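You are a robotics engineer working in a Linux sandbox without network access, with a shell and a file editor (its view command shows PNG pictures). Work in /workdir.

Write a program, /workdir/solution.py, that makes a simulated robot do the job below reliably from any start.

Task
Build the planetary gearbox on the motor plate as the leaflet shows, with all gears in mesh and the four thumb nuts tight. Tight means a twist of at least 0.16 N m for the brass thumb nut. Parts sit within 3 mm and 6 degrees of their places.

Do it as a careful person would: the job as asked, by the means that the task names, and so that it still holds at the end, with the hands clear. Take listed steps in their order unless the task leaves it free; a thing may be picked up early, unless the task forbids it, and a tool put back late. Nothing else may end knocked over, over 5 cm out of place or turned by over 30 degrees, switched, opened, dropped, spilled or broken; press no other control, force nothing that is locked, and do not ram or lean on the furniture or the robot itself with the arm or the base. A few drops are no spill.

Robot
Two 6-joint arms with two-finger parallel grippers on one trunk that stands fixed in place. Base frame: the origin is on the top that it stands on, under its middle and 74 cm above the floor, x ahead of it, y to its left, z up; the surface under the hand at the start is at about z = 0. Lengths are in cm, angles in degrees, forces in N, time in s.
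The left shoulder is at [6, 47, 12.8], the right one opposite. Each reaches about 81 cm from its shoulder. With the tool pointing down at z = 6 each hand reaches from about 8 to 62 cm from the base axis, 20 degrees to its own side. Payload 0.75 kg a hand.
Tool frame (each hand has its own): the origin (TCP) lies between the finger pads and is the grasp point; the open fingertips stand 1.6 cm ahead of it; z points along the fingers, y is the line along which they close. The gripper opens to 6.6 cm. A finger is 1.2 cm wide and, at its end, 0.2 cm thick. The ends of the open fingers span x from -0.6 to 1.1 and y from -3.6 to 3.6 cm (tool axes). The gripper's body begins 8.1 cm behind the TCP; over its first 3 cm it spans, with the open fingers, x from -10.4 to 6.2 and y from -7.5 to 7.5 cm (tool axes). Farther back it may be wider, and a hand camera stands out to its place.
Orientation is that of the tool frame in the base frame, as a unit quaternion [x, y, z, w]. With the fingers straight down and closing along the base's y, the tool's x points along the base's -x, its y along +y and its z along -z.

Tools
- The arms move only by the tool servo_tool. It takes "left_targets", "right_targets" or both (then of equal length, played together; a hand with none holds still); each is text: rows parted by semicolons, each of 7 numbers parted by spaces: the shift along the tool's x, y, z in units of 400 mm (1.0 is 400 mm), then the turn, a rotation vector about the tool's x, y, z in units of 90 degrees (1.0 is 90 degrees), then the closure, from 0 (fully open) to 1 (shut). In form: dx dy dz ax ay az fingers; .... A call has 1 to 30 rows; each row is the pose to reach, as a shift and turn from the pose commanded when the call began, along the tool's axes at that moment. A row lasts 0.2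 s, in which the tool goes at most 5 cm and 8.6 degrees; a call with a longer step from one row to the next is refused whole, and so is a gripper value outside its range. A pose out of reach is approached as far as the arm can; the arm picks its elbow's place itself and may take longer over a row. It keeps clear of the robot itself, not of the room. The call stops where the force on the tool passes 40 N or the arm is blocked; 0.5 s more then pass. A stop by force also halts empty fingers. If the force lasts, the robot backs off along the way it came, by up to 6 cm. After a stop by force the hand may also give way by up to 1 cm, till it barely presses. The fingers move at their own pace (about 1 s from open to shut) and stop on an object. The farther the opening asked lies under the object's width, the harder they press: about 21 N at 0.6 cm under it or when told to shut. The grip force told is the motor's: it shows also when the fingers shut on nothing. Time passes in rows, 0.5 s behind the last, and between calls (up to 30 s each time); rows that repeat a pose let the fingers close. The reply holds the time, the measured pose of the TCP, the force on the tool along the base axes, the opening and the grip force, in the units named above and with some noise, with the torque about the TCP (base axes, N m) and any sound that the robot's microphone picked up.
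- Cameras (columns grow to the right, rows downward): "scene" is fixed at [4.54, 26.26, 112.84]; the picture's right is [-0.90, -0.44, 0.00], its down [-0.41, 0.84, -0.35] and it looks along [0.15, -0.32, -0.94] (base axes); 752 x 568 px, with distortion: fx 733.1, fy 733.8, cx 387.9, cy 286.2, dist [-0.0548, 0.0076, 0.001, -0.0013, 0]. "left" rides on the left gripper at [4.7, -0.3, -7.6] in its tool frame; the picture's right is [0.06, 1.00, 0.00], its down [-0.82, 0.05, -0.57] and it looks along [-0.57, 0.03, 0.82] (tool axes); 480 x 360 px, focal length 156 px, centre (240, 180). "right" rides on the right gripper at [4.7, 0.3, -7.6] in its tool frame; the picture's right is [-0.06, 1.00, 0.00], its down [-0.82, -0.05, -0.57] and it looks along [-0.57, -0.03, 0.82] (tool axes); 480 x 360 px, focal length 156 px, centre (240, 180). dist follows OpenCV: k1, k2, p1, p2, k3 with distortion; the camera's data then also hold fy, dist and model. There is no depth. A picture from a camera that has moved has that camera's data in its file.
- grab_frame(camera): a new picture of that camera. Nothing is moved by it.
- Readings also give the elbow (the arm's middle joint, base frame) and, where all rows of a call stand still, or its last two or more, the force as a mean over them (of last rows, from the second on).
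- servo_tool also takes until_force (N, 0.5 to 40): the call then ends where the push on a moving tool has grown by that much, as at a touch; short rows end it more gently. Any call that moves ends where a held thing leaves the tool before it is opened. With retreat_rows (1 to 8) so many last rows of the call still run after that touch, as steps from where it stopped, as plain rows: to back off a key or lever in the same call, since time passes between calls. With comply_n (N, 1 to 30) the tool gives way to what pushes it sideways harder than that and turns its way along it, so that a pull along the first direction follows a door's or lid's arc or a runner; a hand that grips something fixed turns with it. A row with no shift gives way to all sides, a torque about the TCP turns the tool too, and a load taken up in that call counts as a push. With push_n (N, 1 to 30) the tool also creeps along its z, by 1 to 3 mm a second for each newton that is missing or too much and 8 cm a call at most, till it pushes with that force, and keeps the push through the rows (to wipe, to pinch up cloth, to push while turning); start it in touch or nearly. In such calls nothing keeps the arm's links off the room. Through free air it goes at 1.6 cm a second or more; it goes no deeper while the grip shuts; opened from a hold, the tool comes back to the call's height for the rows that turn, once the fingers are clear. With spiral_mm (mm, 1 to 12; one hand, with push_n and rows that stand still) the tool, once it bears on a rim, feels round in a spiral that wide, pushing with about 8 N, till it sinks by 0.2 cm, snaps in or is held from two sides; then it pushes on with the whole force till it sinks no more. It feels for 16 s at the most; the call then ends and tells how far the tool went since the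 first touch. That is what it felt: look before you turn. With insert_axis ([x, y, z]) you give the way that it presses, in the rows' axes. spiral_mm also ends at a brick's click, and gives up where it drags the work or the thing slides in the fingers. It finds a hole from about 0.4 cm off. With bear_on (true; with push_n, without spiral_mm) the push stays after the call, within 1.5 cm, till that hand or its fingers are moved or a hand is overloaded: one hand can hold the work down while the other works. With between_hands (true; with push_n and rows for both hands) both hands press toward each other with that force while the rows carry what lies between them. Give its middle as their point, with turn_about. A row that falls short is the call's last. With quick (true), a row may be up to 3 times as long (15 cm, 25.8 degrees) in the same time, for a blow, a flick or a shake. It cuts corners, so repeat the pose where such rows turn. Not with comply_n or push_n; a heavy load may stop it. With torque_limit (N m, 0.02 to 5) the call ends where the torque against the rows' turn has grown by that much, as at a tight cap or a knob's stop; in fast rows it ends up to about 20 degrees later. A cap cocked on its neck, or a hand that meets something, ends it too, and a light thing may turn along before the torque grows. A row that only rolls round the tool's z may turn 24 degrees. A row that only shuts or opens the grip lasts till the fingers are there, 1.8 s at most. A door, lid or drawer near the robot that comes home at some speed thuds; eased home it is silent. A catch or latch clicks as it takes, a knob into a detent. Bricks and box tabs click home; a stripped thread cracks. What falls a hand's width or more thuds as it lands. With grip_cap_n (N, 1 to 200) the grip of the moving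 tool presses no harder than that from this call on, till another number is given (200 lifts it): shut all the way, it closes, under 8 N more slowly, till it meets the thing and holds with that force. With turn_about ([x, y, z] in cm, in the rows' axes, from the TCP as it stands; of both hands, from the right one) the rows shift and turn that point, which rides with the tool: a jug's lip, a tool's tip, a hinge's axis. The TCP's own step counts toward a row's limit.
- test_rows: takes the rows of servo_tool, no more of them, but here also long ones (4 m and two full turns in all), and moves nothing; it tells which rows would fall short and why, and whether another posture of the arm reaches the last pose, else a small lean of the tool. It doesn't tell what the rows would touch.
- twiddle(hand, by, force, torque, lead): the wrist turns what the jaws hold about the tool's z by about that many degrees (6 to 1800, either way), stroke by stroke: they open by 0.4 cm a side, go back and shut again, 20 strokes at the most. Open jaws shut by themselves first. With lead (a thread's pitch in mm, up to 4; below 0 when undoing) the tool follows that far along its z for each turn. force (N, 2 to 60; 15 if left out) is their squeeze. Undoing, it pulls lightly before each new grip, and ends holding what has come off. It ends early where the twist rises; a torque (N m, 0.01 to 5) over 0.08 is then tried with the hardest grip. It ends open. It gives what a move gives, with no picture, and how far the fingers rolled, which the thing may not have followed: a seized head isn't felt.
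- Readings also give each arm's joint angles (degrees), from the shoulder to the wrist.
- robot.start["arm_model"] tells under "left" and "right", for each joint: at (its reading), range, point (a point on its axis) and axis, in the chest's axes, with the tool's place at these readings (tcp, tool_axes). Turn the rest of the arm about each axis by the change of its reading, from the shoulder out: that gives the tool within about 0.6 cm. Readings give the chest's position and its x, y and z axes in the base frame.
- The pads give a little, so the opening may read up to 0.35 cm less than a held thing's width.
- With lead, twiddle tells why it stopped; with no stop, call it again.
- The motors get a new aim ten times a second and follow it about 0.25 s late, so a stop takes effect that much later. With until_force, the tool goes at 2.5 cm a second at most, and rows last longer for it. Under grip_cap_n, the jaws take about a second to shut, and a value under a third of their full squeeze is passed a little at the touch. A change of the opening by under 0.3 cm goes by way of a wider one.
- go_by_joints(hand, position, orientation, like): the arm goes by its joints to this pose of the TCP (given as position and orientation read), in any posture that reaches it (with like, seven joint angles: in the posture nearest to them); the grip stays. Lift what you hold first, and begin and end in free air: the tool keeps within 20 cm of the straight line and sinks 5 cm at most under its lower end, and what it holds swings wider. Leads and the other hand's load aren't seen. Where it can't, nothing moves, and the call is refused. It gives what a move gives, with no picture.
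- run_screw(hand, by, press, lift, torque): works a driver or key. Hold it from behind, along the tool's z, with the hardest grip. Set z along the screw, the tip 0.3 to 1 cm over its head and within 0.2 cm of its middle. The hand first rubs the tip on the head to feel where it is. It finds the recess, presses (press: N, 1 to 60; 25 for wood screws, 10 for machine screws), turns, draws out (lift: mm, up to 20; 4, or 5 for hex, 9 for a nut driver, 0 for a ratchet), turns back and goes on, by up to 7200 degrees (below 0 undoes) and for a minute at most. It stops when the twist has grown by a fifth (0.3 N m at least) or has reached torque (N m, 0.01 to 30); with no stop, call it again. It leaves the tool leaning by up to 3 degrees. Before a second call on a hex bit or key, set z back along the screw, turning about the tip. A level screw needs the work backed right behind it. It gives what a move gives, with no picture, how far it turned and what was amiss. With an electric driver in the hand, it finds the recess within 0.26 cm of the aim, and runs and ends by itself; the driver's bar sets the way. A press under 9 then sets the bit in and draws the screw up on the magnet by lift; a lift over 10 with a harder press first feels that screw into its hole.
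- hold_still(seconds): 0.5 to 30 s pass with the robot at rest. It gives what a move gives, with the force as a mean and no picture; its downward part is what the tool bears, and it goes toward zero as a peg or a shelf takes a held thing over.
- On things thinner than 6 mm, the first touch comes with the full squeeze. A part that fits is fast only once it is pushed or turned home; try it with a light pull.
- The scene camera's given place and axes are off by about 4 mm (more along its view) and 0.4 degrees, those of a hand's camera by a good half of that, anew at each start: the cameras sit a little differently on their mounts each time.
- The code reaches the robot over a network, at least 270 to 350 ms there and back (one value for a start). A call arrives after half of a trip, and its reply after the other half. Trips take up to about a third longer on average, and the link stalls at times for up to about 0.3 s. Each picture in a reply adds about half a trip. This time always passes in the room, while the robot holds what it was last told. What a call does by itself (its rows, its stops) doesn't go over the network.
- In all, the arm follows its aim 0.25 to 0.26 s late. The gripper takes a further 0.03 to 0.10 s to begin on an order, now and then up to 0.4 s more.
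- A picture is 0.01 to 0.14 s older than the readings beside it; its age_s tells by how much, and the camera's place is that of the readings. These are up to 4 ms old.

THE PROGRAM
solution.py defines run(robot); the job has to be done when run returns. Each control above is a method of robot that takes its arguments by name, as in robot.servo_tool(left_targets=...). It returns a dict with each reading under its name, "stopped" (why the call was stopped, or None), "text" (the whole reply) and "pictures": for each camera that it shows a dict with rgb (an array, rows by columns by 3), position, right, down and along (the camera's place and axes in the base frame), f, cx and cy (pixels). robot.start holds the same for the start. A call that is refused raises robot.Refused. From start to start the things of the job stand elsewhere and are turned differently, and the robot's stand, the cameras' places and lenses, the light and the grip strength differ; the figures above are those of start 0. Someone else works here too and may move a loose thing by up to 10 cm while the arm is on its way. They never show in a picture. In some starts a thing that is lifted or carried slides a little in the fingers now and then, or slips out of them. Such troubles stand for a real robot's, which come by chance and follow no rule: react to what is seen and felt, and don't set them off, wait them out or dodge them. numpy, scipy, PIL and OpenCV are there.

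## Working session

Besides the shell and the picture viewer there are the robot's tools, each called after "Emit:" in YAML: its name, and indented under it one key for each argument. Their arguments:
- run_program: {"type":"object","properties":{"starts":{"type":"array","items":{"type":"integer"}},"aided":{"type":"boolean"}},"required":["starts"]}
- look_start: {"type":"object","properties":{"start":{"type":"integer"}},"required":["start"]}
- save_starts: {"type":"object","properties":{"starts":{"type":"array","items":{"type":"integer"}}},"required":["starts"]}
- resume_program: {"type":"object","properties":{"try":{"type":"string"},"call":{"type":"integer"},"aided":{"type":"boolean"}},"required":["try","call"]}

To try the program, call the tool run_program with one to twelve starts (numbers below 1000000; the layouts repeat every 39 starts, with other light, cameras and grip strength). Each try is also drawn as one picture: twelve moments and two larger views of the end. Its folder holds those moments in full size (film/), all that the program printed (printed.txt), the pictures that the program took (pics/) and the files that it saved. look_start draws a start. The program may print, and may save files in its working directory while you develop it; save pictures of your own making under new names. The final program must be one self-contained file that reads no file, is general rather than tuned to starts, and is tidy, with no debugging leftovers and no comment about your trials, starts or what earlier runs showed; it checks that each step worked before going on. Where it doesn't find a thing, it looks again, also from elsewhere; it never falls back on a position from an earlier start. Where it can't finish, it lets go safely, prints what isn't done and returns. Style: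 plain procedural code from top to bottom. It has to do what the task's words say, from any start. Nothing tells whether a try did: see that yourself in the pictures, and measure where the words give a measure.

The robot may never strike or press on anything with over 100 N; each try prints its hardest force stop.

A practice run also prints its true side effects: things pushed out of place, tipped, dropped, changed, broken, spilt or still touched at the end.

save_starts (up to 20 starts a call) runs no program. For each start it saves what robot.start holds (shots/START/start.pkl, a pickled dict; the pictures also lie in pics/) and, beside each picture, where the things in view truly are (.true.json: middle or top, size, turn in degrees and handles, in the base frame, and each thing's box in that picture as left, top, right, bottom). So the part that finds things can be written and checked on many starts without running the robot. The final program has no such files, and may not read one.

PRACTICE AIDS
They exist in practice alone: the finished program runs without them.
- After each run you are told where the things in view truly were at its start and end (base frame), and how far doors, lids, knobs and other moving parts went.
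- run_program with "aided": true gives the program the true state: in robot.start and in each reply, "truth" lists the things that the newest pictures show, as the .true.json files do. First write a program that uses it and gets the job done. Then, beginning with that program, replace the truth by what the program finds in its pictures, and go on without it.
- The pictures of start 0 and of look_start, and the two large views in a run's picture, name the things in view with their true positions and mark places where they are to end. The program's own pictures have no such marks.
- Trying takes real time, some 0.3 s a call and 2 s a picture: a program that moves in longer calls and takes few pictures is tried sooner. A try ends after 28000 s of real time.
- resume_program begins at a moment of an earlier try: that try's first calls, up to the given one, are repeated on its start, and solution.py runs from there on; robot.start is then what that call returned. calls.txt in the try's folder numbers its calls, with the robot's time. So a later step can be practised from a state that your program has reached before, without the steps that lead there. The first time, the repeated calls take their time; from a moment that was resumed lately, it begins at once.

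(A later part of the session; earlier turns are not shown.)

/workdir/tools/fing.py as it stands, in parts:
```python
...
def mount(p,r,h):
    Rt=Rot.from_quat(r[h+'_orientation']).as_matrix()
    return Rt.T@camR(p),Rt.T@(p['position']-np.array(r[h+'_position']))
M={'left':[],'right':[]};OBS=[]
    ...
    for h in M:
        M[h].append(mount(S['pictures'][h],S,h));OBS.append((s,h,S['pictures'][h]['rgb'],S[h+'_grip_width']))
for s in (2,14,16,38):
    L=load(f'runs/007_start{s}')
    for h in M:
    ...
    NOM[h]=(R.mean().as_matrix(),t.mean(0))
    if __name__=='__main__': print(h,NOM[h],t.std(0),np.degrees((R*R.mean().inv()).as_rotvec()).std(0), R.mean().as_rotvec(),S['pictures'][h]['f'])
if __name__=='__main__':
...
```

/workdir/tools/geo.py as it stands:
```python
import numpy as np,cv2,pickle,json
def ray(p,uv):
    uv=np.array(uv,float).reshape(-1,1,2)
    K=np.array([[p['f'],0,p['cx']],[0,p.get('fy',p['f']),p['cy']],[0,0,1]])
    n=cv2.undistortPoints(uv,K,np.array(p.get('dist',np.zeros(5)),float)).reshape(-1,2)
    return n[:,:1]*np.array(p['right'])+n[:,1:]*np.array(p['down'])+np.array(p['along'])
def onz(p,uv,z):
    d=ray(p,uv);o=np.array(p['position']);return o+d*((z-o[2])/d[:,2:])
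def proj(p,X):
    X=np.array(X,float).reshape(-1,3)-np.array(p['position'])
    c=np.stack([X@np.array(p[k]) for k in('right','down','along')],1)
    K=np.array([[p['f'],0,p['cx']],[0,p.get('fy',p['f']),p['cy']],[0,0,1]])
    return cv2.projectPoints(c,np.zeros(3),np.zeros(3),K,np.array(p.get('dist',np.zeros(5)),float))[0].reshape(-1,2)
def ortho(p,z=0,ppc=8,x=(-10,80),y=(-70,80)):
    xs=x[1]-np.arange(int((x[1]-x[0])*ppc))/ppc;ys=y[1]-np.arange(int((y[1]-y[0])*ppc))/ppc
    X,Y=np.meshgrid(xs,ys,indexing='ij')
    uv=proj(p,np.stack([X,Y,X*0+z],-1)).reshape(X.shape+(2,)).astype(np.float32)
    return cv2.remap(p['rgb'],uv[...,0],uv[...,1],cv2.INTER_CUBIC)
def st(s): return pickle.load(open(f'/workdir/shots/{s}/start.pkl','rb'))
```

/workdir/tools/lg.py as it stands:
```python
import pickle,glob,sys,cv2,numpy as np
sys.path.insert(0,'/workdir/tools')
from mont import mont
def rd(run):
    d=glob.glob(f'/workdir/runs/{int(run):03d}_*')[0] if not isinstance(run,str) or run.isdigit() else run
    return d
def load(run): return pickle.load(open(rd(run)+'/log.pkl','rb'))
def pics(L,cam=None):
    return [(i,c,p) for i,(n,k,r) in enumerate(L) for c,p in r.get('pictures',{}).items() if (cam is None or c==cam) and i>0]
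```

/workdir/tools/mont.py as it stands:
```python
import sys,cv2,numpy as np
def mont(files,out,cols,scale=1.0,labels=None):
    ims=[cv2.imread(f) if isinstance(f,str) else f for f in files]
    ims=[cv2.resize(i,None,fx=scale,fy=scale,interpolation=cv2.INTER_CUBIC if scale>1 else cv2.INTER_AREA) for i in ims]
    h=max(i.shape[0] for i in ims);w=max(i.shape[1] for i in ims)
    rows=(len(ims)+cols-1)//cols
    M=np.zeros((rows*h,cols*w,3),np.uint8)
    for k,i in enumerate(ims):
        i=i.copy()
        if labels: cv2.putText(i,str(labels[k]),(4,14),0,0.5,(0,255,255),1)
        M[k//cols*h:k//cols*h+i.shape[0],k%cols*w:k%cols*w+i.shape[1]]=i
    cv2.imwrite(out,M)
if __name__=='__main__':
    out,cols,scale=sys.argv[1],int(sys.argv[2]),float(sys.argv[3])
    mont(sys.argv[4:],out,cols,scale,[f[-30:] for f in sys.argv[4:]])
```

```bash
cd /workdir; cat > src/a_base.py <<'E'
"""Builds the planetary gearbox on the motor plate. Lengths are in cm, angles in radians."""
import cv2
import numpy as np
from scipy.spatial.transform import Rotation

HANDS = ('left', 'right')
DEG = np.pi / 180
UP = np.array([0.0, 0.0, 1.0])

# The arm and its gripper.
UPPER_ARM, FOREARM, WRIST_TO_TCP, ELBOW_BEND = 30.59, 30.0, 19.973, 11.31 * DEG
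FULL_OPENING = 6.6
TIP = 1.58
FINGER_EDGES = np.array([[[0.788, 0.117, 1.819], [1.899, 2.462, -3.686]],
                         [[-2.987, 0.795, -6.238], [-0.311, 0.054, 1.041]]])
FINGER_CORNERS = np.array([[0.86, 0.0, 1.6], [-0.15, 0.0, 1.6], [0.86, 0.22, 1.6], [2.0, 2.5, -3.8],
                           [1.9, 0.6, -3.8], [-2.8, 0.7, -5.6], [-2.4, 0.9, -7.0], [-2.4, 2.5, -7.0]])
FINGER_BOSS = np.array([[2.05 + 0.95 * np.cos(a), y, -5.0 + 0.95 * np.sin(a)]
                        for a in np.arange(8) * np.pi / 4 for y in (0.7, 2.6)]
                       + [[x, y, z] for x, z in ((2.0, -6.8), (-2.4, -7.0), (-2.6, -5.6)) for y in (0.8, 2.6)])

# The motor plate.
PLATE_HALF, PLATE_THICK, PLATE_TOP = 7.5, 0.5, 5.5
ORBIT = 3.75

ARM = {hand: {} for hand in HANDS}
JOB = {}


# ---------------------------------------------------------------- geometry

def rot_y(angle):
    c, s = np.cos(angle), np.sin(angle)
    return np.array([[c, 0, s], [0, 1, 0], [-s, 0, c]])


def rot_z(angle):
    c, s = np.cos(angle), np.sin(angle)
    return np.array([[c, -s, 0], [s, c, 0], [0, 0, 1]])


def pose(rotation, position):
    out = np.eye(4)
    out[:3, :3], out[:3, 3] = rotation, position
    return out


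def invert(frame):
    return pose(frame[:3, :3].T, -frame[:3, :3].T @ frame[:3, 3])


def apply(frame, points):
    return np.asarray(points, float) @ frame[:3, :3].T + frame[:3, 3]


def twist(six):
    """The pose given by a rotation vector and a shift."""
    return pose(cv2.Rodrigues(np.array(six[:3], float))[0], six[3:])


def untwist(frame):
    return np.r_[Rotation.from_matrix(frame[:3, :3]).as_rotvec(), frame[:3, 3]]


def wrap(angle, period=2 * np.pi):
    return (angle + period / 2) % period - period / 2


def polar(radius, angle, z=0.0):
    return np.stack(np.broadcast_arrays(radius * np.cos(angle), radius * np.sin(angle), z), -1)


def facing(yaw, lean=0.0):
    """Fingers down, the camera looking toward yaw, the fingertips swung ahead by lean."""
    return rot_z(yaw) @ rot_y(np.pi - lean)


def solve(residuals, x, rounds):
    """Gauss-Newton steps; gives the solution and its information matrix."""
    for _ in range(rounds):
        r = residuals(x)
        slopes = np.stack([(residuals(x + step) - r) / 1e-5 for step in np.eye(len(x)) * 1e-5], 1)
        information = slopes.T @ slopes
        x = x - np.linalg.solve(information, slopes.T @ r)
    return x, information


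# ---------------------------------------------------------------- the arm's model

def forward(hand, q):
    base = rot_z(q[0])
    forearm = base @ rot_y(q[1] + q[2])
    tool = forearm @ rot_z(q[3]) @ rot_y(q[4]) @ rot_z(q[5])
    elbow = ARM[hand]['shoulder'] + UPPER_ARM * base @ rot_y(q[1] + ELBOW_BEND)[:, 2]
    return pose(tool, elbow + FOREARM * forearm[:, 2] + WRIST_TO_TCP * tool[:, 2])


def inverse(hand, tool):
    """Joint angles with the elbow up; a pose out of reach gives the stretched arm."""
    wrist = tool[:3, 3] - WRIST_TO_TCP * tool[:3, 2] - ARM[hand]['shoulder']
    span = np.clip(np.linalg.norm(wrist), 1, UPPER_ARM + FOREARM - 1e-6)
    heading, slope = np.arctan2(wrist[1], wrist[0]), np.arctan2(np.hypot(*wrist[:2]), wrist[2])
    upper = slope - np.arccos((UPPER_ARM ** 2 + span ** 2 - FOREARM ** 2) / (2 * UPPER_ARM * span)) - ELBOW_BEND
    fore = slope + np.arccos((FOREARM ** 2 + span ** 2 - UPPER_ARM ** 2) / (2 * FOREARM * span))
    m = (rot_z(heading) @ rot_y(fore)).T @ tool[:3, :3]
    return np.array([heading, upper, fore - upper, np.arctan2(m[1, 2], m[0, 2]),
                     np.arccos(np.clip(m[2, 2], -1, 1)), np.arctan2(m[2, 1], -m[2, 0])])


# An arm's errors: six joint offsets, four sags under weight, the stand's shift, the camera's seat.
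ERROR_SPREAD = np.r_[[2.5 * DEG] * 6, [0.3 * DEG] * 4, [0.15] * 2, [0.15 * DEG] * 3, [0.06] * 3]


def joint_errors(q, errors):
    upper, fore = np.sin(q[1] + ELBOW_BEND), np.sin(q[1] + q[2])
    roll = -fore * np.sin(q[3]) * np.sin(q[4])
    pitch = fore * np.cos(q[3]) * np.cos(q[4]) + np.cos(q[1] + q[2]) * np.sin(q[4])
    return errors[:6] + np.r_[0, errors[6:10] * [upper + 0.6 * fore, fore, roll, pitch], 0]


def true_tool(hand, q, errors=None):
    """Where the tool really is when its joints read q."""
    errors = ARM[hand]['errors'] if errors is None else errors
    tool = forward(hand, q + joint_errors(q, errors))
    tool[:2, 3] += errors[10:12]
    return tool


def joints_for(hand, tool):
    """The joint readings at which the tool really has this pose."""
    errors = ARM[hand]['errors']
    q = inverse(hand, pose(tool[:3, :3], tool[:3, 3] - np.r_[errors[10:12], 0]))
    return q - joint_errors(q - errors[:6], errors)


def camera_mount(hand, errors=None):
    errors = ARM[hand]['errors'] if errors is None else errors
    return ARM[hand]['mount'] @ twist(errors[12:])


def read_pose(reply, hand):
    return pose(Rotation.from_quat(reply[hand + '_orientation']).as_matrix(), reply[hand + '_position'])


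def given_camera(picture):
    axes = np.stack([picture['right'], picture['down'], picture['along']], 1)
    return pose(Rotation.from_matrix(axes).as_matrix(), picture['position'])


def set_up(robot):
    JOB.update(robot=robot, sightings=[], plate=None)
    for hand, arm in ARM.items():
        side = -1 if hand == 'left' else 1
        arm['shoulder'] = np.add(robot.start['arm_model'][hand]['point'][1], robot.start['chest position'])
        arm['errors'] = np.zeros(18)
        arm['drawn mount'] = pose(rot_z(side * 3.45 * DEG), 0) @ pose(rot_y(-35 * DEG) @ rot_z(90 * DEG), [4.708, 0, -7.6])
        arm['mount'] = arm['drawn mount']
        arm['command'] = read_pose(robot.start, hand)
        arm['q'] = inverse(hand, arm['command'])
        arm['width'] = robot.start[hand + '_grip_width']
        arm['camera shift'] = (given_camera(robot.start['pictures'][hand]) - arm['command'] @ arm['mount'])[:3, 3] * [1, 1, 0]

E
cat > src/c_sight.py <<'E'

# ---------------------------------------------------------------- edges in the hand cameras' pictures

def project(view, camera, points):
    local = (points - camera[:3, 3]) @ camera[:3, :3]
    return local[..., :2] / np.maximum(local[..., 2:], 0.05) * view['f'] + view['centre']


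def cover(view, camera, points, margin=5):
    """Blanks the part of the picture behind the hull of these points."""
    hull = cv2.convexHull(np.clip(project(view, camera, points), -4000, 4000).round().astype(np.int32))
    mask = np.zeros(view['image'].shape[:2], np.uint8)
    cv2.fillConvexPoly(mask, hull, 1)
    cv2.polylines(mask, [hull], True, 1, margin)
    view['image'][mask > 0] = np.nan


def make_view(hand, picture, fingers=False):
    arm = ARM[hand]
    camera = given_camera(picture)
    camera[:3, 3] -= arm['camera shift']
    view = {'hand': hand, 'rgb': picture['rgb'], 'f': picture['f'], 'centre': np.array([picture['cx'], picture['cy']]),
            'image': cv2.GaussianBlur(picture['rgb'].astype(np.float32), (0, 0), 0.55),
            'q': inverse(hand, camera @ invert(arm['drawn mount']))}
    view['tool'] = true_tool(hand, view['q'])
    view['camera'] = view['tool'] @ camera_mount(hand)
    for side in () if fingers else (-1, 1):
        for corners in (FINGER_CORNERS, FINGER_BOSS):
            cover(view, camera_mount(hand), (corners + [0, arm['width'] / 2, 0]) * [1, side, 1], 3)
    return view


def sample(image, pixels):
    """The picture's colours at these pixels; nan where it is blanked or ends."""
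    flat = pixels.reshape(-1, pixels.shape[-2], 2).astype(np.float32)
    colours = cv2.remap(image, flat, None, cv2.INTER_LINEAR, borderValue=[np.nan] * 4)
    return colours.reshape(pixels.shape[:-1] + image.shape[2:])


def edge_normals(view, camera, edges):
    """Edges are rows of (point, tangent, colour weights); the normals point to their right."""
    pixels = project(view, camera, edges[:, :3])
    along = project(view, camera, edges[:, :3] + 1e-3 * edges[:, 3:6]) - pixels
    return pixels, along[:, ::-1] * [-1, 1] / (np.linalg.norm(along, axis=1, keepdims=True) + 1e-12)


def contrast(change, edges):
    """How strongly a change of colour across each edge is of the kind expected; any kind, if it has no weights."""
    weights = edges[:, None, 6:]
    return np.where(weights.any(-1), (change * weights).sum(-1), np.sqrt((change ** 2).mean(-1)))


def snap(view, camera, edges, reach):
    """For each edge point, the best edge within reach pixels across it: pixel, normal and strength."""
    pixels, normals = edge_normals(view, camera, edges)
    steps = np.arange(-reach - 1, reach + 1.01, 0.5)
    colours = sample(view['image'], pixels[:, None] + steps[:, None] * normals[:, None])
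    strength, steps = contrast(colours[:, 2:] - colours[:, :-2], edges), steps[1:-1]
    before, peak, after = strength[:, :-2], strength[:, 1:-1], strength[:, 2:]
    score = np.where((peak >= before) & (peak > after), peak, 0) * np.exp(-0.5 * (steps[1:-1] / reach) ** 2)
    rows, best = np.arange(len(edges)), score.argmax(1)
    before, peak, after = before[rows, best], peak[rows, best], after[rows, best]
    offsets = steps[1:-1][best] + np.nan_to_num(0.25 * (before - after) / np.minimum(before - 2 * peak + after, -1e-6))
    seen = np.isfinite(strength[:, len(steps) // 2])
    return pixels + offsets[:, None] * normals, normals, np.where(seen, np.where(score[rows, best] > 0, peak, 0), -1)


def fit_edges(views, cameras, edges, x, spread, reaches, faint=6.0, prior=None):
    """Moves x, from which cameras(x) places each view's camera in the model, till the edges lie on the pictures'."""
    prior = x if prior is None else prior
    for reach in reaches:
        models = [edges(camera) for camera in cameras(x)]
        found = [snap(view, camera, model, reach) for view, camera, model in zip(views, cameras(x), models)]
        strength = np.concatenate([one[2] for one in found])

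        def misses(y):
            return np.concatenate([((project(view, camera, model[:, :3]) - one[0]) * one[1]).sum(1)
                                   for view, camera, model, one in zip(views, cameras(y), models, found)])

        scale = max(reach / 5, 0.3)
        for _ in range(3):
            weights = (strength > faint) / np.hypot(scale, misses(x)) / 1.5
            x, information = solve(lambda y: np.r_[misses(y) * weights, (y - prior) / spread], x, 1)
    hits = (strength > faint) & (abs(misses(x)) < 0.8)
    return {'x': x, 'information': information, 'hits': hits, 'seen': strength >= 0,
            'share': hits.sum() / max((strength >= 0).sum(), 1)}


def line(start, end, count, weights=(0, 0, 0)):
    points = np.linspace(start, end, 2 * count + 1)[1::2]
    return np.c_[points, np.tile(np.r_[np.subtract(end, start), weights], (count, 1))]


def circle(radius, z, count, weights=(0, 0, 0), centre=(0, 0, 0)):
    angles = np.arange(count) * 2 * np.pi / count
    return np.c_[polar(radius, angles, z) + centre, polar(1, angles + np.pi / 2), np.tile(weights, (count, 1))]


def seat_camera(hand, pictures):
    """Finds how the hand's camera sits on its mount from the edges of the open fingers."""
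    arm, edges = ARM[hand], []
    for start, end in FINGER_EDGES + [0, FULL_OPENING / 2, 0]:
        start, end = start + 0.12 * (end - start), end + 0.15 * (start - end)
        edges += [line(start, end, 30, [-1, 0, 0]), line(end * [1, -1, 1], start * [1, -1, 1], 30, [-1, 0, 0])]
    views = [make_view(hand, picture, True) for picture in pictures]
    fit = fit_edges(views, lambda x: [arm['drawn mount'] @ twist(x)] * len(views), lambda camera: np.concatenate(edges),
                    np.zeros(6), np.r_[[0.15 * DEG] * 3, [0.25] * 3], (14, 8, 4, 2, 2), 15)
    arm['mount'] = arm['drawn mount'] @ twist(fit['x'])
    return fit['share'] > 0.6


# ---------------------------------------------------------------- the plate, and the arms' errors seen against it

def plate_frame(place=None):
    x, y, yaw = JOB['plate'] if place is None else place
    return pose(rot_z(yaw), [x, y, PLATE_TOP])


def plate_edges(camera):
    """The plate's outline: the lower edge of the sides that face the camera, the upper edge of the others."""
    edges = []
    for angle in np.arange(4) * np.pi / 2:
        out, along = polar(1, angle), polar(PLATE_HALF - 0.15, angle + np.pi / 2)
        middle = out * PLATE_HALF - UP * PLATE_THICK * (camera[:3, 3] @ out > PLATE_HALF)
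        edges.append(line(middle - along, middle + along, 50, [1, 0, 0]))
    return np.concatenate(edges)


def fit_plate(view, camera, reaches, spread):
    fit = fit_edges([view], lambda x: [camera @ twist(x)], plate_edges, np.zeros(6), spread, reaches, 10)
    fit['camera'] = camera @ twist(fit['x'])
    fit['sides'] = int((fit['hits'].reshape(4, -1).sum(1) >= 8).sum())
    return fit


def calibrate():
    """Fits both arms' errors and the plate's place to all sightings of the plate."""
    def residuals(x):
        out = [x[:36] / np.tile(ERROR_SPREAD, 2), (x[36:] - JOB['plate guess']) / [3, 3, 0.1]]
        to_plate = invert(plate_frame(x[36:]))
        for sighting in JOB['sightings']:
            hand = sighting['hand']
            errors = x[18 * HANDS.index(hand):][:18]
            camera = to_plate @ true_tool(hand, sighting['q'], errors) @ camera_mount(hand, errors)
            miss = sighting['root'] @ untwist(invert(sighting['camera']) @ camera)
            out.append(miss / (1 + miss @ miss / 30) ** 0.25)
        return np.concatenate(out)

    x, _ = solve(residuals, np.r_[ARM['left']['errors'], ARM['right']['errors'], JOB['plate']], 3)
    ARM['left']['errors'], ARM['right']['errors'], JOB['plate'] = x[:18], x[18:36], x[36:]


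def note_sighting(view, fit):
    scatter = np.linalg.inv(fit['information']) + np.diag(np.r_[[0.06 * DEG] * 3, [0.02] * 3] ** 2)
    JOB['sightings'].append({'hand': view['hand'], 'q': view['q'], 'camera': fit['camera'],
                             'root': np.linalg.cholesky(np.linalg.inv(scatter)).T})

E
cat > tools/t1.py <<'E'
import sys;sys.path.insert(0,'tools')
from lg import *
import time
exec(open('src/a_base.py').read()+open('src/c_sight.py').read())
np.set_printoptions(precision=2,suppress=True,linewidth=170)
class RB: pass
WIDE=np.r_[[.08]*3,[1.5]*3]
def calib(s,verbose=True,use=None):
    L=load(f'runs/007_start{s}');RB.start=L[0][2];set_up(RB)
    JOB['plate']=JOB['plate guess']=np.array([34.0,-.3,0])
    V=[]
    for h in HANDS:
        ARM[h]['width']=6.6
        ok=seat_camera(h,[L[0][2]['pictures'][h]]+[p for i,c,p in pics(L,h)[:2]])
        if verbose: print(h,ok,untwist(invert(ARM[h]['drawn mount'])@ARM[h]['mount'])*[57,57,57,1,1,1])
        n=0
        for i,c,p in pics(L,h):
            r=L[i-1][2]
            if r[h+'_grip_width']<6.5 or (abs(r[h+'_position'][1])>23 and r[h+'_position'][0]<27 and r[h+'_position'][2]>19): continue
            v=make_view(h,p);cam=invert(plate_frame())@v['camera']
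            if n<3:
                fs=[fit_plate(v,cam@twist(np.r_[np.random.randn(2)*.04*(k>0),0,0,0,0]),(30,20,12,6,3,2,2),WIDE) for k in range(5)];f=max(fs,key=lambda f:f['hits'].sum())
                if verbose: print(i,[int(g['hits'].sum()) for g in fs],f['seen'].sum())
            else: f=fit_plate(v,cam,(8,4,2,2),WIDE)
            v['f_']=f;V.append(v);note_sighting(v,f);n+=1
            if n<5: calibrate()
        calibrate()
    return L,V
def report(V):
    for h in HANDS:
        e=ARM[h]['errors'];print(h,e[:6]/DEG,e[6:10]/DEG,e[10:12],e[12:15]/DEG,e[15:])
        m=[(untwist(invert(s['camera'])@invert(plate_frame())@true_tool(h,s['q'])@camera_mount(h)),s['root']) for s in JOB['sightings'] if s['hand']==h]
        print('   chi',np.median([np.linalg.norm(r@a) for a,r in m]).round(2),np.median(abs(np.array([a for a,r in m])),0)*[57,57,57,1,1,1],'share',np.median([v['f_']['share'] for v in V if v['hand']==h]).round(2))
    print('plate',JOB['plate']*[1,1,57.3])
if __name__=='__main__':
  for s in(2,14,16,38):
    t=time.time();L,V=calib(s);print(time.time()-t)
    for PLATE_TOP in(5.0,5.5,6.0):
        calibrate();print('top',PLATE_TOP);report(V)
        if s==2:
            L9=load(9)
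            print('touch',[true_tool('right',inverse('right',read_pose(L9[i][2],'right')))[2,3].round(2) for i in (27,40)])
    PLATE_TOP=5.5
    break
E
python tools/t1.py
```

```text
left True [ 0.03  0.22 -0.02 -0.19  0.06  0.18]
117 [162, 162, 162, 162, 162] 168
120 [161, 161, 161, 161, 161] 166
123 [151, 151, 151, 151, 151] 161
right True [-0.23  0.04  0.12  0.15 -0.02  0.22]
7 [163, 164, 163, 163, 164] 169
10 [162, 162, 162, 86, 162] 168
13 [163, 163, 162, 163, 163] 167
8.41295576095581
top 5.0
left [-1.47  1.54 -0.67  3.89 -1.34 -1.37] [-0.45 -0.19  0.12  0.45] [-0.03  0.32] [ 0.1  -0.12 -0.1 ] [ 0.02 -0.03  0.18]
   chi 2.6 [0.2  0.12 0.06 0.05 0.08 0.03] share 0.94
right [-0.62  1.45 -0.38  0.98 -0.17  2.17] [-0.33 -0.29 -0.04  0.48] [ 0.03 -0.31] [-0.13  0.09  0.05] [ 0.03 -0.1   0.18]
   chi 2.49 [0.1  0.07 0.09 0.05 0.05 0.03] share 0.94
plate [34.07  0.04 -0.25]
touch [np.float64(1.07), np.float64(1.23)]
top 5.5
left [-1.53  0.81 -0.5   3.93 -0.96 -1.39] [-0.31 -0.3   0.12  0.21] [-0.02  0.18] [ 0.18 -0.16 -0.14] [0.03 0.04 0.1 ]
   chi 2.64 [0.19 0.1  0.1  0.05 0.08 0.05] share 0.94
right [-0.61  0.87 -0.34  0.99  0.23  2.17] [-0.34 -0.28  0.08  0.28] [ 0.02 -0.18] [-0.06  0.07  0.04] [ 0.03 -0.03  0.08]
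   chi 2.66 [0.12 0.1  0.07 0.05 0.04 0.06] share 0.94
plate [33.95  0.03 -0.25]
touch [np.float64(1.43), np.float64(1.57)]
top 6.0
left [-1.53  0.13 -0.48  3.93 -0.63 -1.37] [-0.09 -0.28 -0.03 -0.02] [-0.02  0.05] [ 0.2  -0.15 -0.13] [ 0.03  0.12 -0.03]
   chi 2.21 [0.17 0.12 0.12 0.07 0.06 0.03] share 0.94
right [-0.59  0.22 -0.36  0.98  0.58  2.18] [-0.09 -0.28 -0.08  0.08] [ 0.02 -0.05] [-0.05  0.07  0.05] [ 0.02  0.05 -0.04]
   chi 1.53 [0.11 0.1  0.06 0.06 0.05 0.03] share 0.94
plate [33.87  0.03 -0.25]
touch [np.float64(1.72), np.float64(1.85)]
```

```bash
cd /workdir; cat > tools/t2.py <<'E'
exec(open('tools/t1.py').read().split("if __name__")[0])
import pickle,os
if not os.path.exists('sight.pkl'):
    D={}
    PLATE_TOP=6.0
    for s in(2,14,16,38):
        L,V=calib(s,False)
        for v in V:
            v['f_']=fit_plate(v,invert(plate_frame())@true_tool(v['hand'],v['q'])@camera_mount(v['hand']),(3,2,2),WIDE)
        JOB['sightings']=[]
        for v in V: note_sighting(v,v['f_'])
        D[s]=({h:dict(ARM[h]) for h in HANDS},JOB['sightings'],JOB['plate'])
    pickle.dump(D,open('sight.pkl','wb'))
D=pickle.load(open('sight.pkl','rb'))
groups={'top':(1,1.),'scale':(1,.03),'gain':(6,.01),'btilt':(2,.01),'bz':(1,.5),'len':(2,.3),'mount':(6,None),'back':(6,.005),'twist':(4,.01),'sin':(12,.005)}
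def fk2(h,q,p,e,dirn):
    qq=q+joint_errors(q,e)+p['gain']*(q-[0,.8,1,0,1,0])+p['back']*dirn+p['sin'][:6]*np.sin(2*q)+p['sin'][6:]*np.cos(2*q)
    rx=lambda a:cv2.Rodrigues(np.array([a,0,0.]))[0]
    base=cv2.Rodrigues(np.r_[p['btilt'],0])[0]@rot_z(qq[0])@rx(p['twist'][0])
    el=ARM[h]['shoulder']+(UPPER_ARM+p['len'][0])*base@rot_y(qq[1]+ELBOW_BEND)[:,2]
    fo=base@rot_y(qq[1])@rx(p['twist'][1])@rot_y(qq[2]);tool=fo@rot_z(qq[3])@rx(p['twist'][2])@rot_y(qq[4])@rx(p['twist'][3])@rot_z(qq[5])
    return pose(tool,el+(FOREARM+p['len'][1])*fo[:,2]+WRIST_TO_TCP*tool[:,2]+np.r_[e[10:12],p['bz']])@ARM[h]['mount']@twist(e[12:]+p['mount'])
def test(s,h,free):
    ARM.update(D[s][0]);S=[g for g in D[s][1] if g['hand']==h]
    dirs=[np.zeros(6)]
    for a,b in zip(S,S[1:]):
        d=b['q']-a['q'];dirs.append(np.where(abs(d)>.01,np.sign(d),dirs[-1]))
    sp=np.concatenate([np.full(groups[g][0],groups[g][1]) if groups[g][1] else np.r_[[.02]*3,[.5]*3] for g in free]+[[]])
    def res(x):
        p={g:np.zeros(n) for g,(n,_) in groups.items()};k=21
        for g in free: p[g]=x[k:k+groups[g][0]];k+=groups[g][0]
        P=invert(pose(rot_z(x[20]),[x[18],x[19],5.7+p['top'][0]]));out=[x[:18]/ERROR_SPREAD,(x[18:21]-D[s][2])/[.3,.3,.005],x[21:]/sp]
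        for g,d in zip(S,dirs):
            c=P@fk2(h,g['q'],p,x[:18],d);c[:3,3]/=1+p['scale'];m=g['root']@untwist(invert(g['camera'])@c);out.append(m/(1+m@m/30)**.25)
        return np.concatenate(out)
    x,H=solve(res,np.r_[ARM[h]['errors'],D[s][2],np.zeros(len(sp))],3)
    return (res(x)**2).sum(),x
if __name__=='__main__':
  for free in ([],['top'],['scale'],['top','scale'],['scale','gain'],['scale','btilt'],['scale','len'],['scale','mount'],['scale','back'],['scale','twist'],['scale','sin']):
    R=[test(s,h,free) for s in D for h in HANDS]
    print(free,np.array([r[0] for r in R]).round(0))
    if free: X=np.array([r[1][21:] for r in R]);print('    mean',(X.mean(0)*100).round(1),'sd',(X.std(0)*100).round(1))
E
time python tools/t2.py
```

```text
[] [202. 139. 185. 136. 151. 185. 154. 174.]
['top'] [192. 126. 185. 135. 149. 183. 151. 174.]
    mean [15.1] sd [9.8]
['scale'] [170. 131. 117. 109. 128. 135. 132. 114.]
    mean [-0.7] sd [0.2]
['top', 'scale'] [149. 111. 112. 103. 121. 125. 125. 107.]
    mean [28.3 -0.8] sd [8.1 0.2]
['scale', 'gain'] [160. 119. 105. 105. 115. 129. 121. 104.]
    mean [-0.3  0.   0.3  0.6  0.1  0.3 -0. ] sd [0.3 0.2 0.2 0.2 0.1 0.2 0. ]
['scale', 'btilt'] [103. 129. 100. 102. 127. 133. 129. 109.]
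    mean [-0.7 -0.1  0.2] sd [0.2 0.2 0.4]
['scale', 'len'] [166. 131. 111. 108. 125. 134. 130. 113.]
    mean [-0.3 12.3 11.2] sd [0.3 6.2 5.5]
['scale', 'mount'] [164. 128. 114. 107. 124. 133. 130. 111.]
    mean [-0.7 -0.2  0.1 -0.1  0.7  3.7  1.3] sd [0.2 0.1 0.4 0.6 4.6 3.3 6.3]
['scale', 'back'] [167. 130. 116. 107. 122. 132. 130. 110.]
    mean [-0.7 -0.  -0.   0.   0.   0.   0. ] sd [0.2 0.  0.  0.  0.  0.  0. ]
['scale', 'twist'] [148. 129. 108. 102. 126. 133. 131. 107.]
    mean [-0.7 -0.   0.1  0.1  0. ] sd [0.2 0.3 0.1 0.1 0.2]
['scale', 'sin'] [157. 121.  97. 102. 111. 128. 117. 100.]
    mean [-0.4 -0.1  0.2 -0.3  0.1 -0.1 -0.  -0.  -0.  -0.1 -0.1 -0.2  0. ] sd [0.2 0.1 0.1 0.1 0.1 0.1 0.  0.1 0.1 0.1 0.1 0.1 0.1]
real	1m54.038s
user	1m59.319s
sys	0m0.744s
```

```bash
cd /workdir; cat > tools/t3.py <<'E'
exec(open('tools/t2.py').read().split("if __name__")[0])
for s in D:
  L=load(f'runs/007_start{s}');ARM.update(D[s][0]);JOB['plate']=D[s][2];PLATE_TOP=6.
  for h in HANDS:
    O=[];S=[g for g in D[s][1] if g['hand']==h];ARM[h]['width']=6.6
    for i,c,p in pics(L,h):
        v=make_view(h,p);g=[g for g in S if abs(g['q']-v['q']).max()<1e-6]
        if not g or L[i-1][2][h+'_grip_width']<6.5: continue
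        e=plate_edges(g[0]['camera']);px,n,st_=snap(v,g[0]['camera'],e,2);ok=(st_>10)&(abs(((project(v,g[0]['camera'],e[:,:3])-px)*n).sum(1))<.8)
        O.append((v,e[ok,:3],px[ok],n[ok]))
    def res(x):
        P=invert(pose(rot_z(x[20]),[x[18],x[19],x[21]]));out=[x[:18]/ERROR_SPREAD,(x[18:21]-D[s][2])/[.3,.3,.005],x[26:]/.01]
        for v,X,px,n in O:
            T=true_tool(h,v['q'],x[:18]);B=pose(cv2.Rodrigues(np.r_[x[26:28],0])[0],ARM[h]['shoulder'])@pose(np.eye(3),-ARM[h]['shoulder'])
            c=P@B@T@camera_mount(h,x[:18]);low=X[:,2]<0
            out.append((((project(v,c,X*[x[22]/7.5,x[22]/7.5,x[23]/.5])-px)*n).sum(1)+x[24]+x[25]*low)/1.5)
        return np.concatenate(out)
    x,H=solve(res,np.r_[ARM[h]['errors'],D[s][2],6,7.5,.5,0,0,0,0],3)
    print(s,h,'top,half,thick,bias,biaslow',x[21:26],'sd',np.sqrt(np.diag(np.linalg.inv(H)))[21:26],'tilt',x[26:]/DEG,'sag',x[6:10]/DEG,'rms',(res(x)[23:].std()*1.5).round(2))
    if s==2 and h=='right':
        L9=load(9);print('touch',[true_tool('right',inverse('right',read_pose(L9[i][2],'right')),x[:18])[2,3].round(2) for i in (27,28,40,41)])
E
time python tools/t3.py
```

```text
Traceback (most recent call last):
  File "/workdir/tools/t3.py", line 1, in <module>
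    exec(open('tools/t2.py').read().split("if __name__")[0])
    ~~~~^^^^^^^^^^^^^^^^^^^^^^^^^^^^^^^^^^^^^^^^^^^^^^^^^^^^
  File "<string>", line 1
    exec(open('tools/t1.py').read().split("
                                          ^
SyntaxError: unterminated string literal (detected at line 1)

real	0m0.059s
user	0m0.047s
sys	0m0.009s
```

```bash
cd /workdir; sed -i '1s/.*/exec(open("tools\/t2.py").read().rsplit("if __name__",1)[0])/' tools/t3.py; time python tools/t3.py
```

```text
2 left top,half,thick,bias,biaslow [ 5.99  7.45  0.44  0.1  -0.18] sd [0.12 0.02 0.05 0.14 0.13] tilt [0.16 0.68] sag [ 0.03 -0.24 -0.03 -0.05] rms 0.25
2 right top,half,thick,bias,biaslow [ 6.04  7.48  0.44 -0.01 -0.03] sd [0.14 0.03 0.04 0.15 0.08] tilt [-0.26  0.15] sag [ 0.06 -0.12 -0.13  0.06] rms 0.26
touch [np.float64(1.99), np.float64(1.99), np.float64(2.11), np.float64(2.09)]
14 left top,half,thick,bias,biaslow [ 5.87  7.46  0.48 -0.06 -0.22] sd [0.12 0.02 0.05 0.14 0.13] tilt [ 0.16 -0.31] sag [ 0.04 -0.29  0.09  0.06] rms 0.23
14 right top,half,thick,bias,biaslow [ 5.8   7.47  0.46 -0.02 -0.09] sd [0.14 0.03 0.04 0.16 0.1 ] tilt [-0.15  0.17] sag [ 0.14 -0.35 -0.14 -0.02] rms 0.25
16 left top,half,thick,bias,biaslow [ 5.9   7.46  0.49  0.1  -0.26] sd [0.12 0.02 0.05 0.14 0.14] tilt [0.01 0.  ] sag [-0.02 -0.32 -0.09 -0.15] rms 0.25
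16 right top,half,thick,bias,biaslow [ 6.08  7.44  0.51 -0.12  0.13] sd [0.13 0.03 0.04 0.15 0.09] tilt [ 0.23 -0.06] sag [-0.04 -0.37 -0.2  -0.07] rms 0.27
38 left top,half,thick,bias,biaslow [ 5.96  7.45  0.45  0.1  -0.11] sd [0.12 0.02 0.05 0.14 0.12] tilt [-0.2  -0.01] sag [ 0.03 -0.41 -0.13 -0.08] rms 0.28
38 right top,half,thick,bias,biaslow [ 5.76  7.52  0.47 -0.45  0.1 ] sd [0.14 0.03 0.04 0.16 0.09] tilt [-0.3   0.17] sag [-0.11 -0.18 -0.    0.1 ] rms 0.25
real	0m8.373s
user	0m8.238s
sys	0m0.296s
```

```bash
cd /workdir; sed -i 's/^PLATE_HALF, PLATE_THICK, PLATE_TOP = .*/PLATE_HALF, PLATE_THICK, PLATE_TOP = 7.46, 0.47, 5.9/' src/a_base.py; cat > tools/t4.py <<'E'
exec(open("tools/t1.py").read().rsplit("if __name__",1)[0])
import pickle,os
if not os.path.exists('cal2.pkl'):
    calib(2,False);pickle.dump((ARM,JOB['plate']),open('cal2.pkl','wb'))
a,pl=pickle.load(open('cal2.pkl','rb'));ARM.update(a);JOB['plate']=pl
L=load(8)
PARTS={'sun':((34.2,-29.5),3.3,2.4,range(5,16,2)),'planet':((42.5,-18.3),2.3,3.2,range(19,30,2)),'spacer':((21,-28.7),2.6,1.8,range(45,56,2)),'bearing':((12.1,-20.8),1.1,1.8,range(59,70,2)),
'ring':((26.3,22.9),2.4,8,range(88,99,2)),'brace':((43.5,16.7),1.,5.5,range(102,113,2)),'nut':((59.1,27.5),1.7,1.9,range(144,153,2))}
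def views(ids):
    out=[]
    for i in ids:
        (h,p),=L[i][2]['pictures'].items();ARM[h]['width']=6.6;out.append(make_view(h,p))
    return out
def crop(v,c,r,curves=(),n=300,gam=.8):
    uv=project(v,v['camera'],np.array(c,float));s=r*v['f']/((c-v['camera'][:3,3])@v['camera'][:3,2])*1.15
    k=n/(2*s);M=np.array([[-k,0,n/2+k*uv[0]],[0,-k,n/2+k*uv[1]]])
    im=cv2.warpAffine(np.ascontiguousarray((255*(v['rgb'][...,::-1]/255.)**gam).astype(np.uint8)),M,(n,n),flags=cv2.INTER_CUBIC)
    for X in curves:
        for q in project(v,v['camera'],X)@M[:,:2].T+M[:,2]: cv2.circle(im,tuple((q*16).astype(int)),14,(0,255,0),-1,cv2.LINE_AA,4)
    return im
if __name__=='__main__':
    out=[]
    for k in('sun','planet','spacer','bearing','nut'):
        xy,H,r,ids=PARTS[k];V=views(ids)
        out+=[crop(v,[*xy,H/2+.4],r) for v in (V+V)[:6]]
    mont(out,'view/a.png',6)
E
python tools/t4.py
```

```text
(no output)
```

View /workdir/view/a.png

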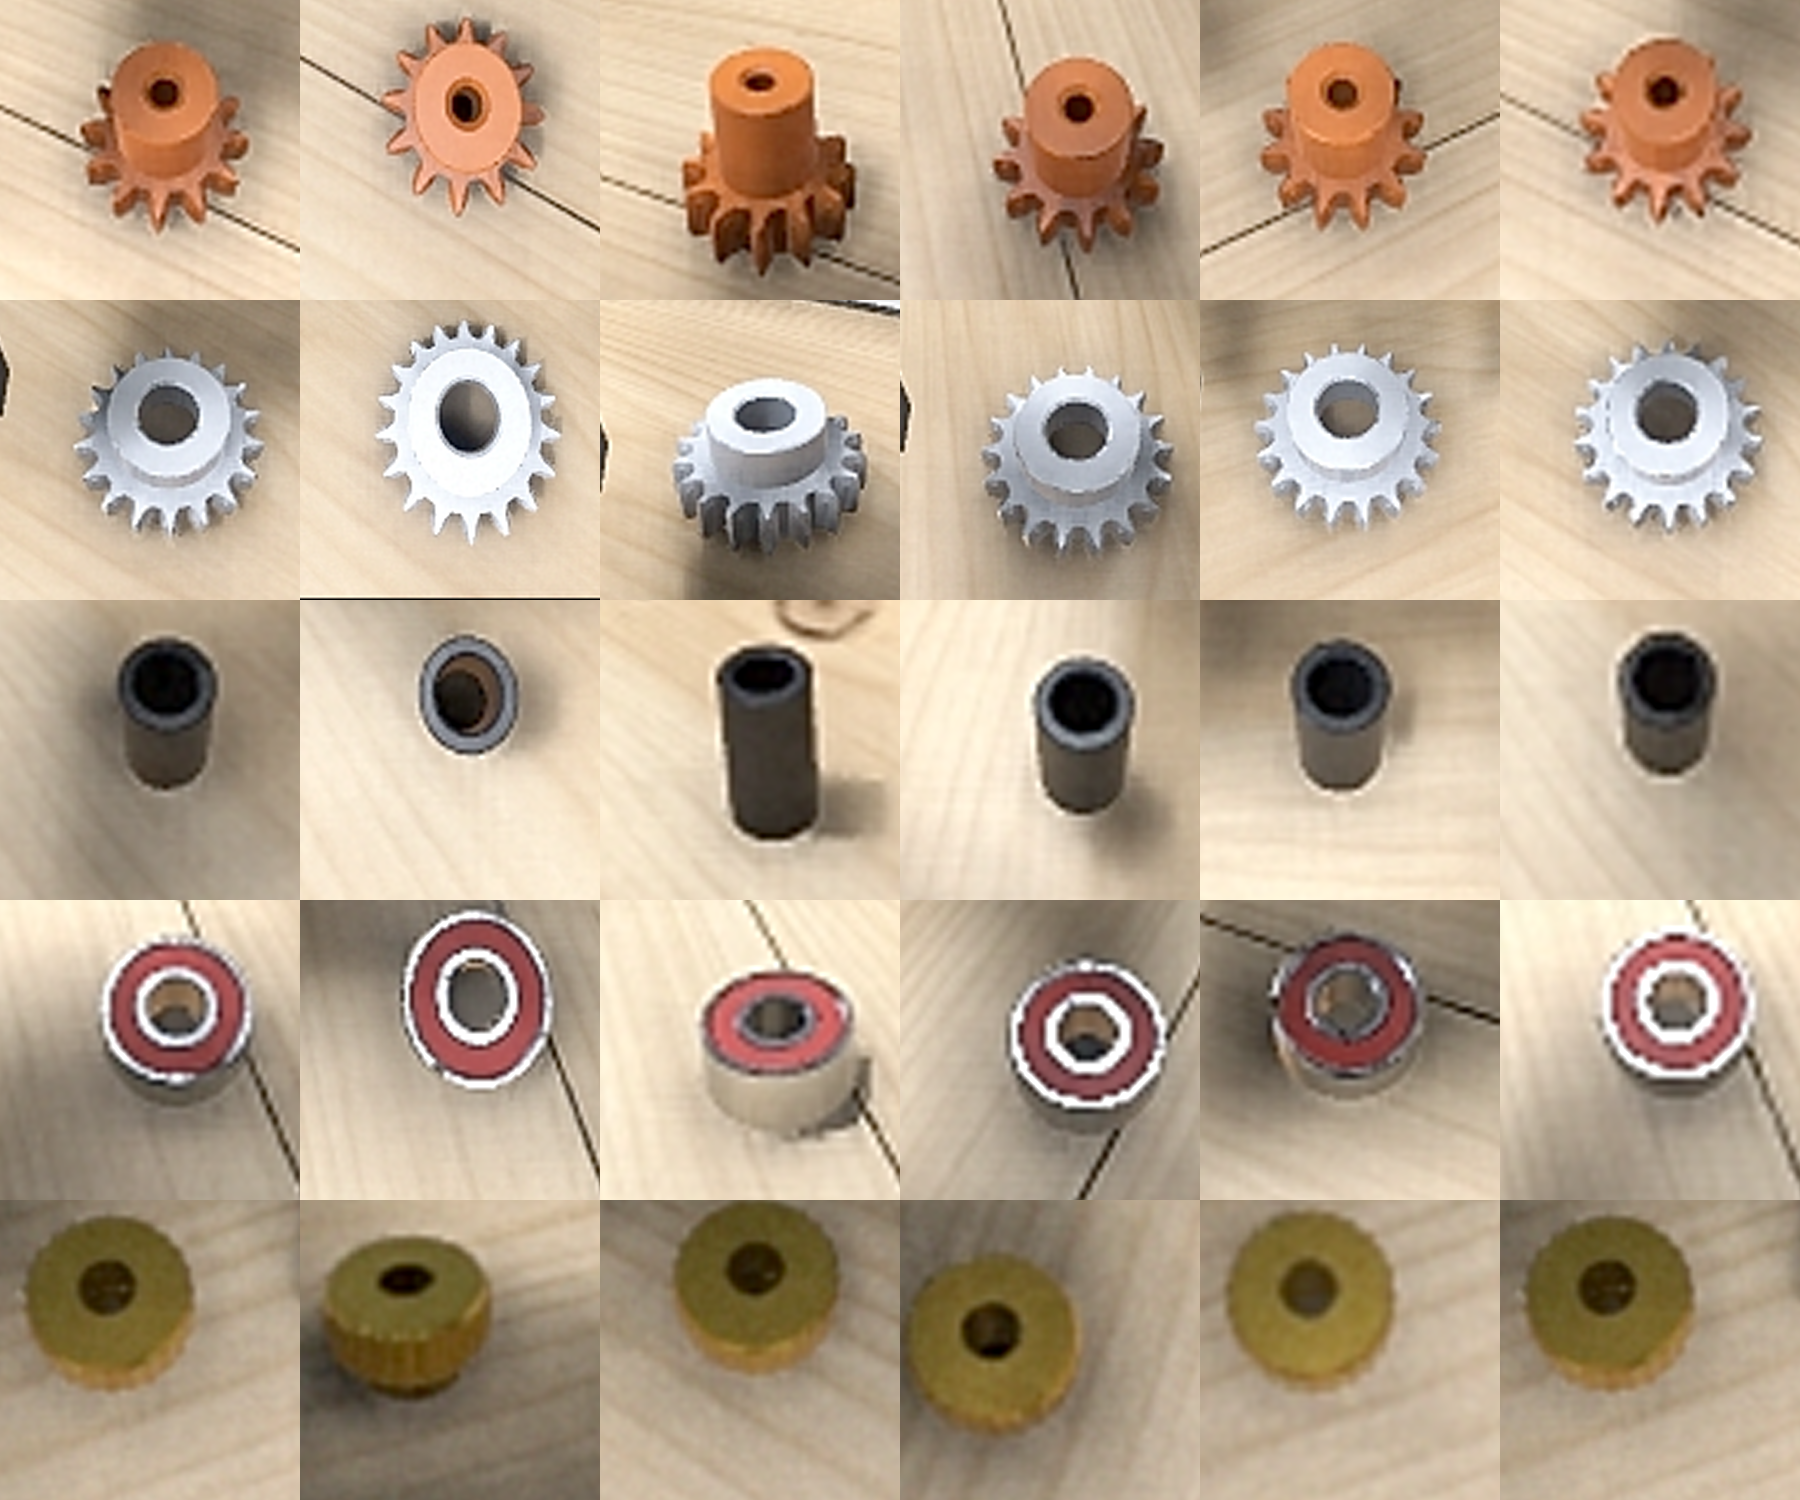

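```bash
cd /workdir; cat > /tmp/a.py <<'E'
import sys;sys.path.insert(0,'tools')
from geo import *;from mont import mont
out=[]
names=['sun gear','planet bearing','planet gear','pin spacer','brass thumb nut','cross brace']
for s in range(0,40):
    p=st(s)['pictures']['scene'];T=json.load(open(f'shots/{s}/pics/000_scene.true.json'))['things']
    row=[]
    for n in ['sun gear','planet bearing','planet bearing','planet gear','pin spacer','brass thumb nut']:
        o=[t for t in T if t['name']==n]
        if not o: row.append(np.zeros((80,80,3),np.uint8));continue
        o=o[0];T.remove(o);b=o['box'];c=((b[0]+b[2])/2,(b[1]+b[3])/2)
        row.append(cv2.resize(cv2.getRectSubPix(np.ascontiguousarray(p['rgb'][...,::-1]),(32,32),c),(80,80),interpolation=cv2.INTER_CUBIC))
    out.append(np.concatenate(row,1))
mont(out,'view/a.png',4,1,list(range(40)))
E
python /tmp/a.py
```

```text
Traceback (most recent call last):
  File "/tmp/a.py", line 11, in <module>
    o=o[0];T.remove(o);b=o['box'];c=((b[0]+b[2])/2,(b[1]+b[3])/2)
                         ~^^^^^^^
KeyError: 'box'
```

View /workdir/view/a.png

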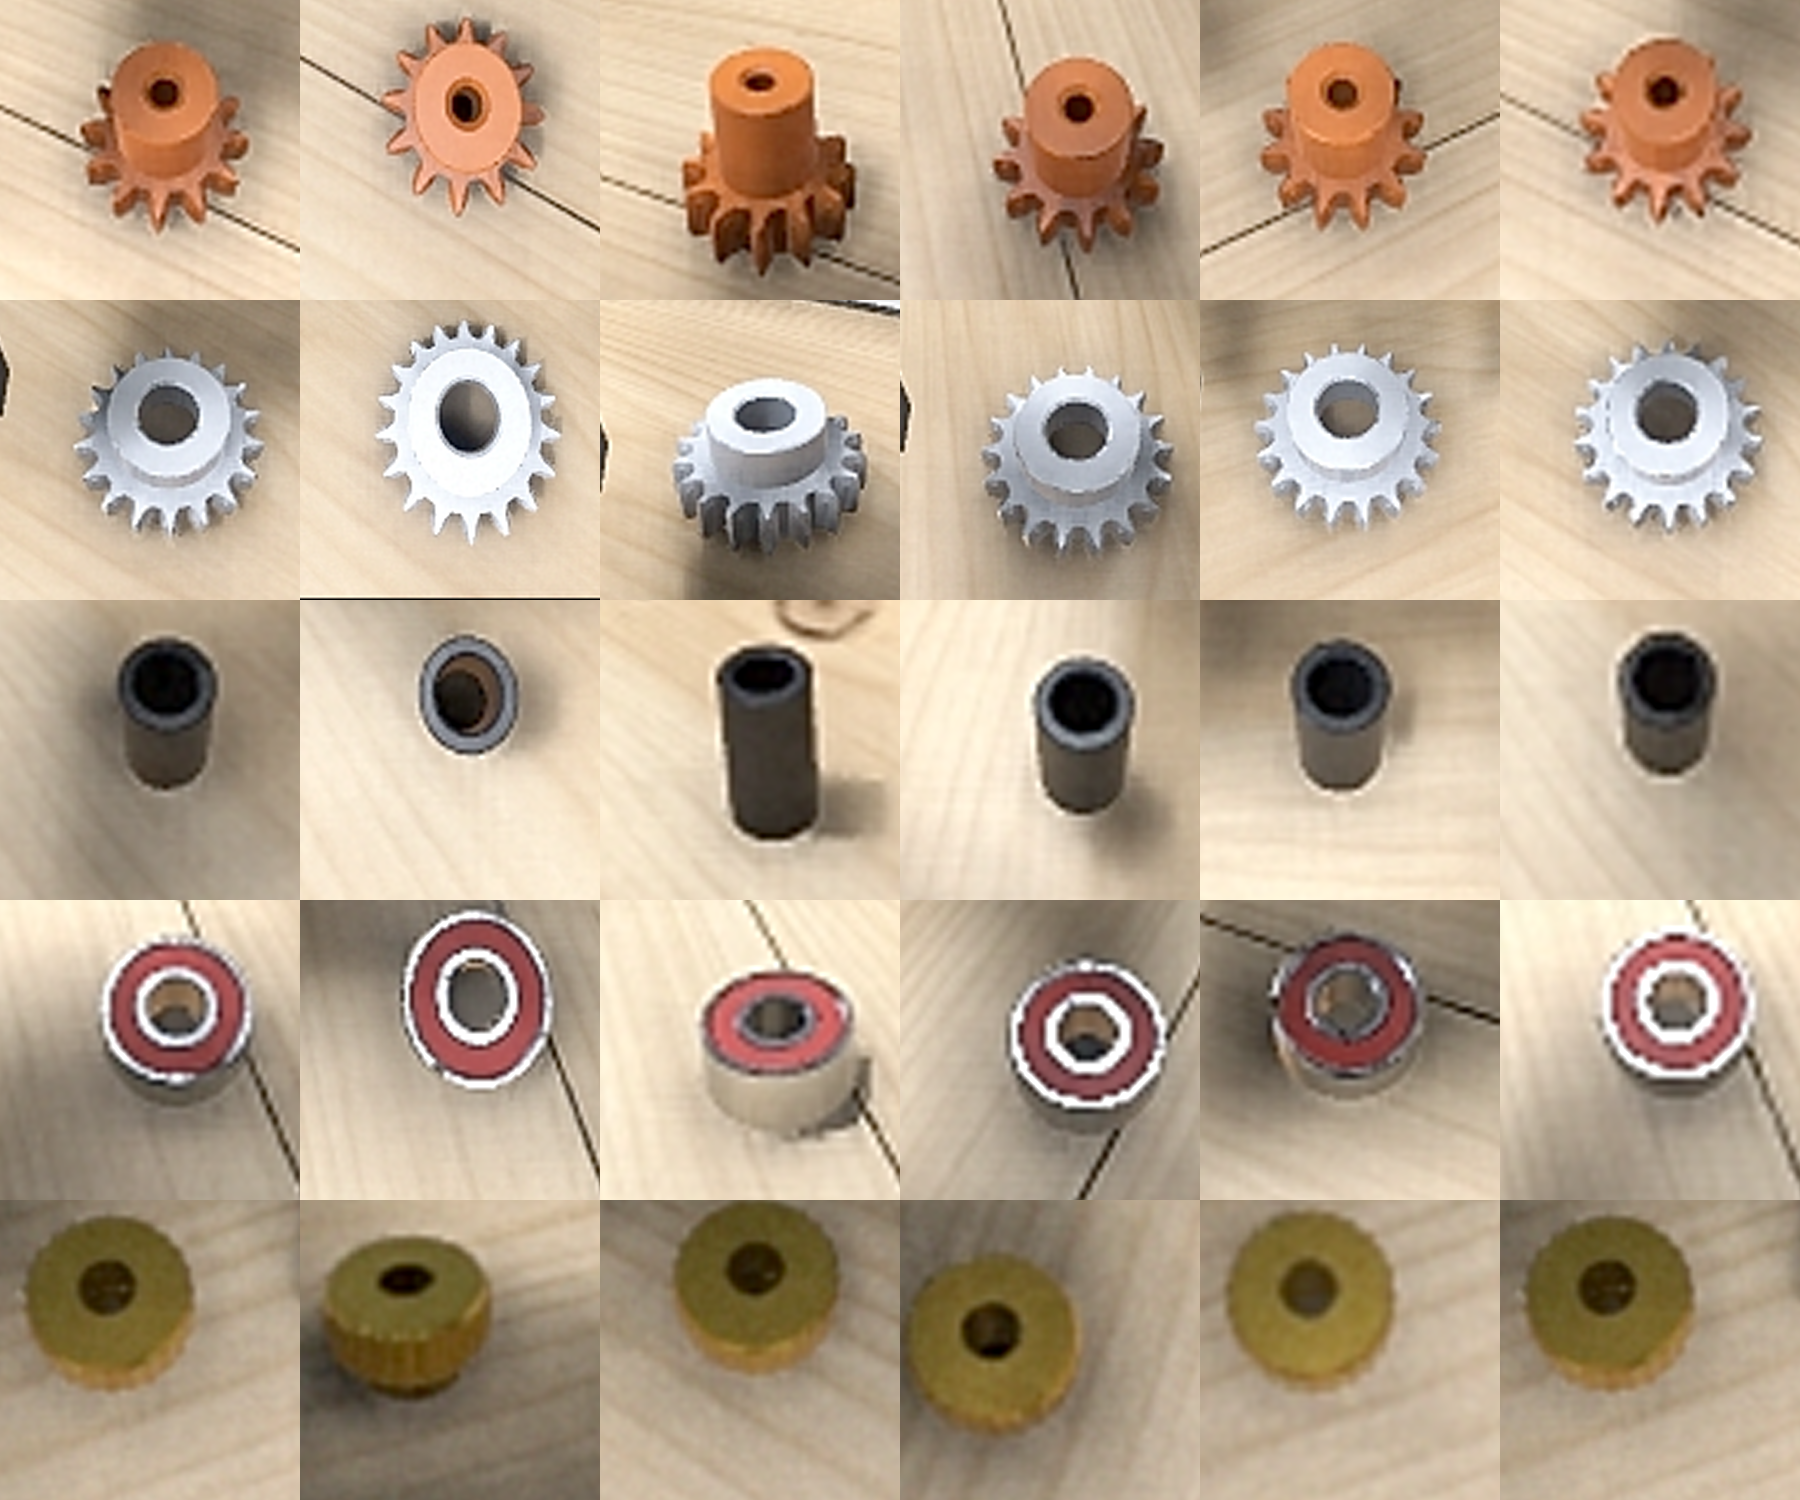

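```bash
cd /workdir; rm -f view/a.png; sed -i "s/o=\[t for t in T if t\['name'\]==n\]/o=[t for t in T if t['name']==n and 'box' in t]/" /tmp/a.py; python /tmp/a.py
```

```text
(no output)
```

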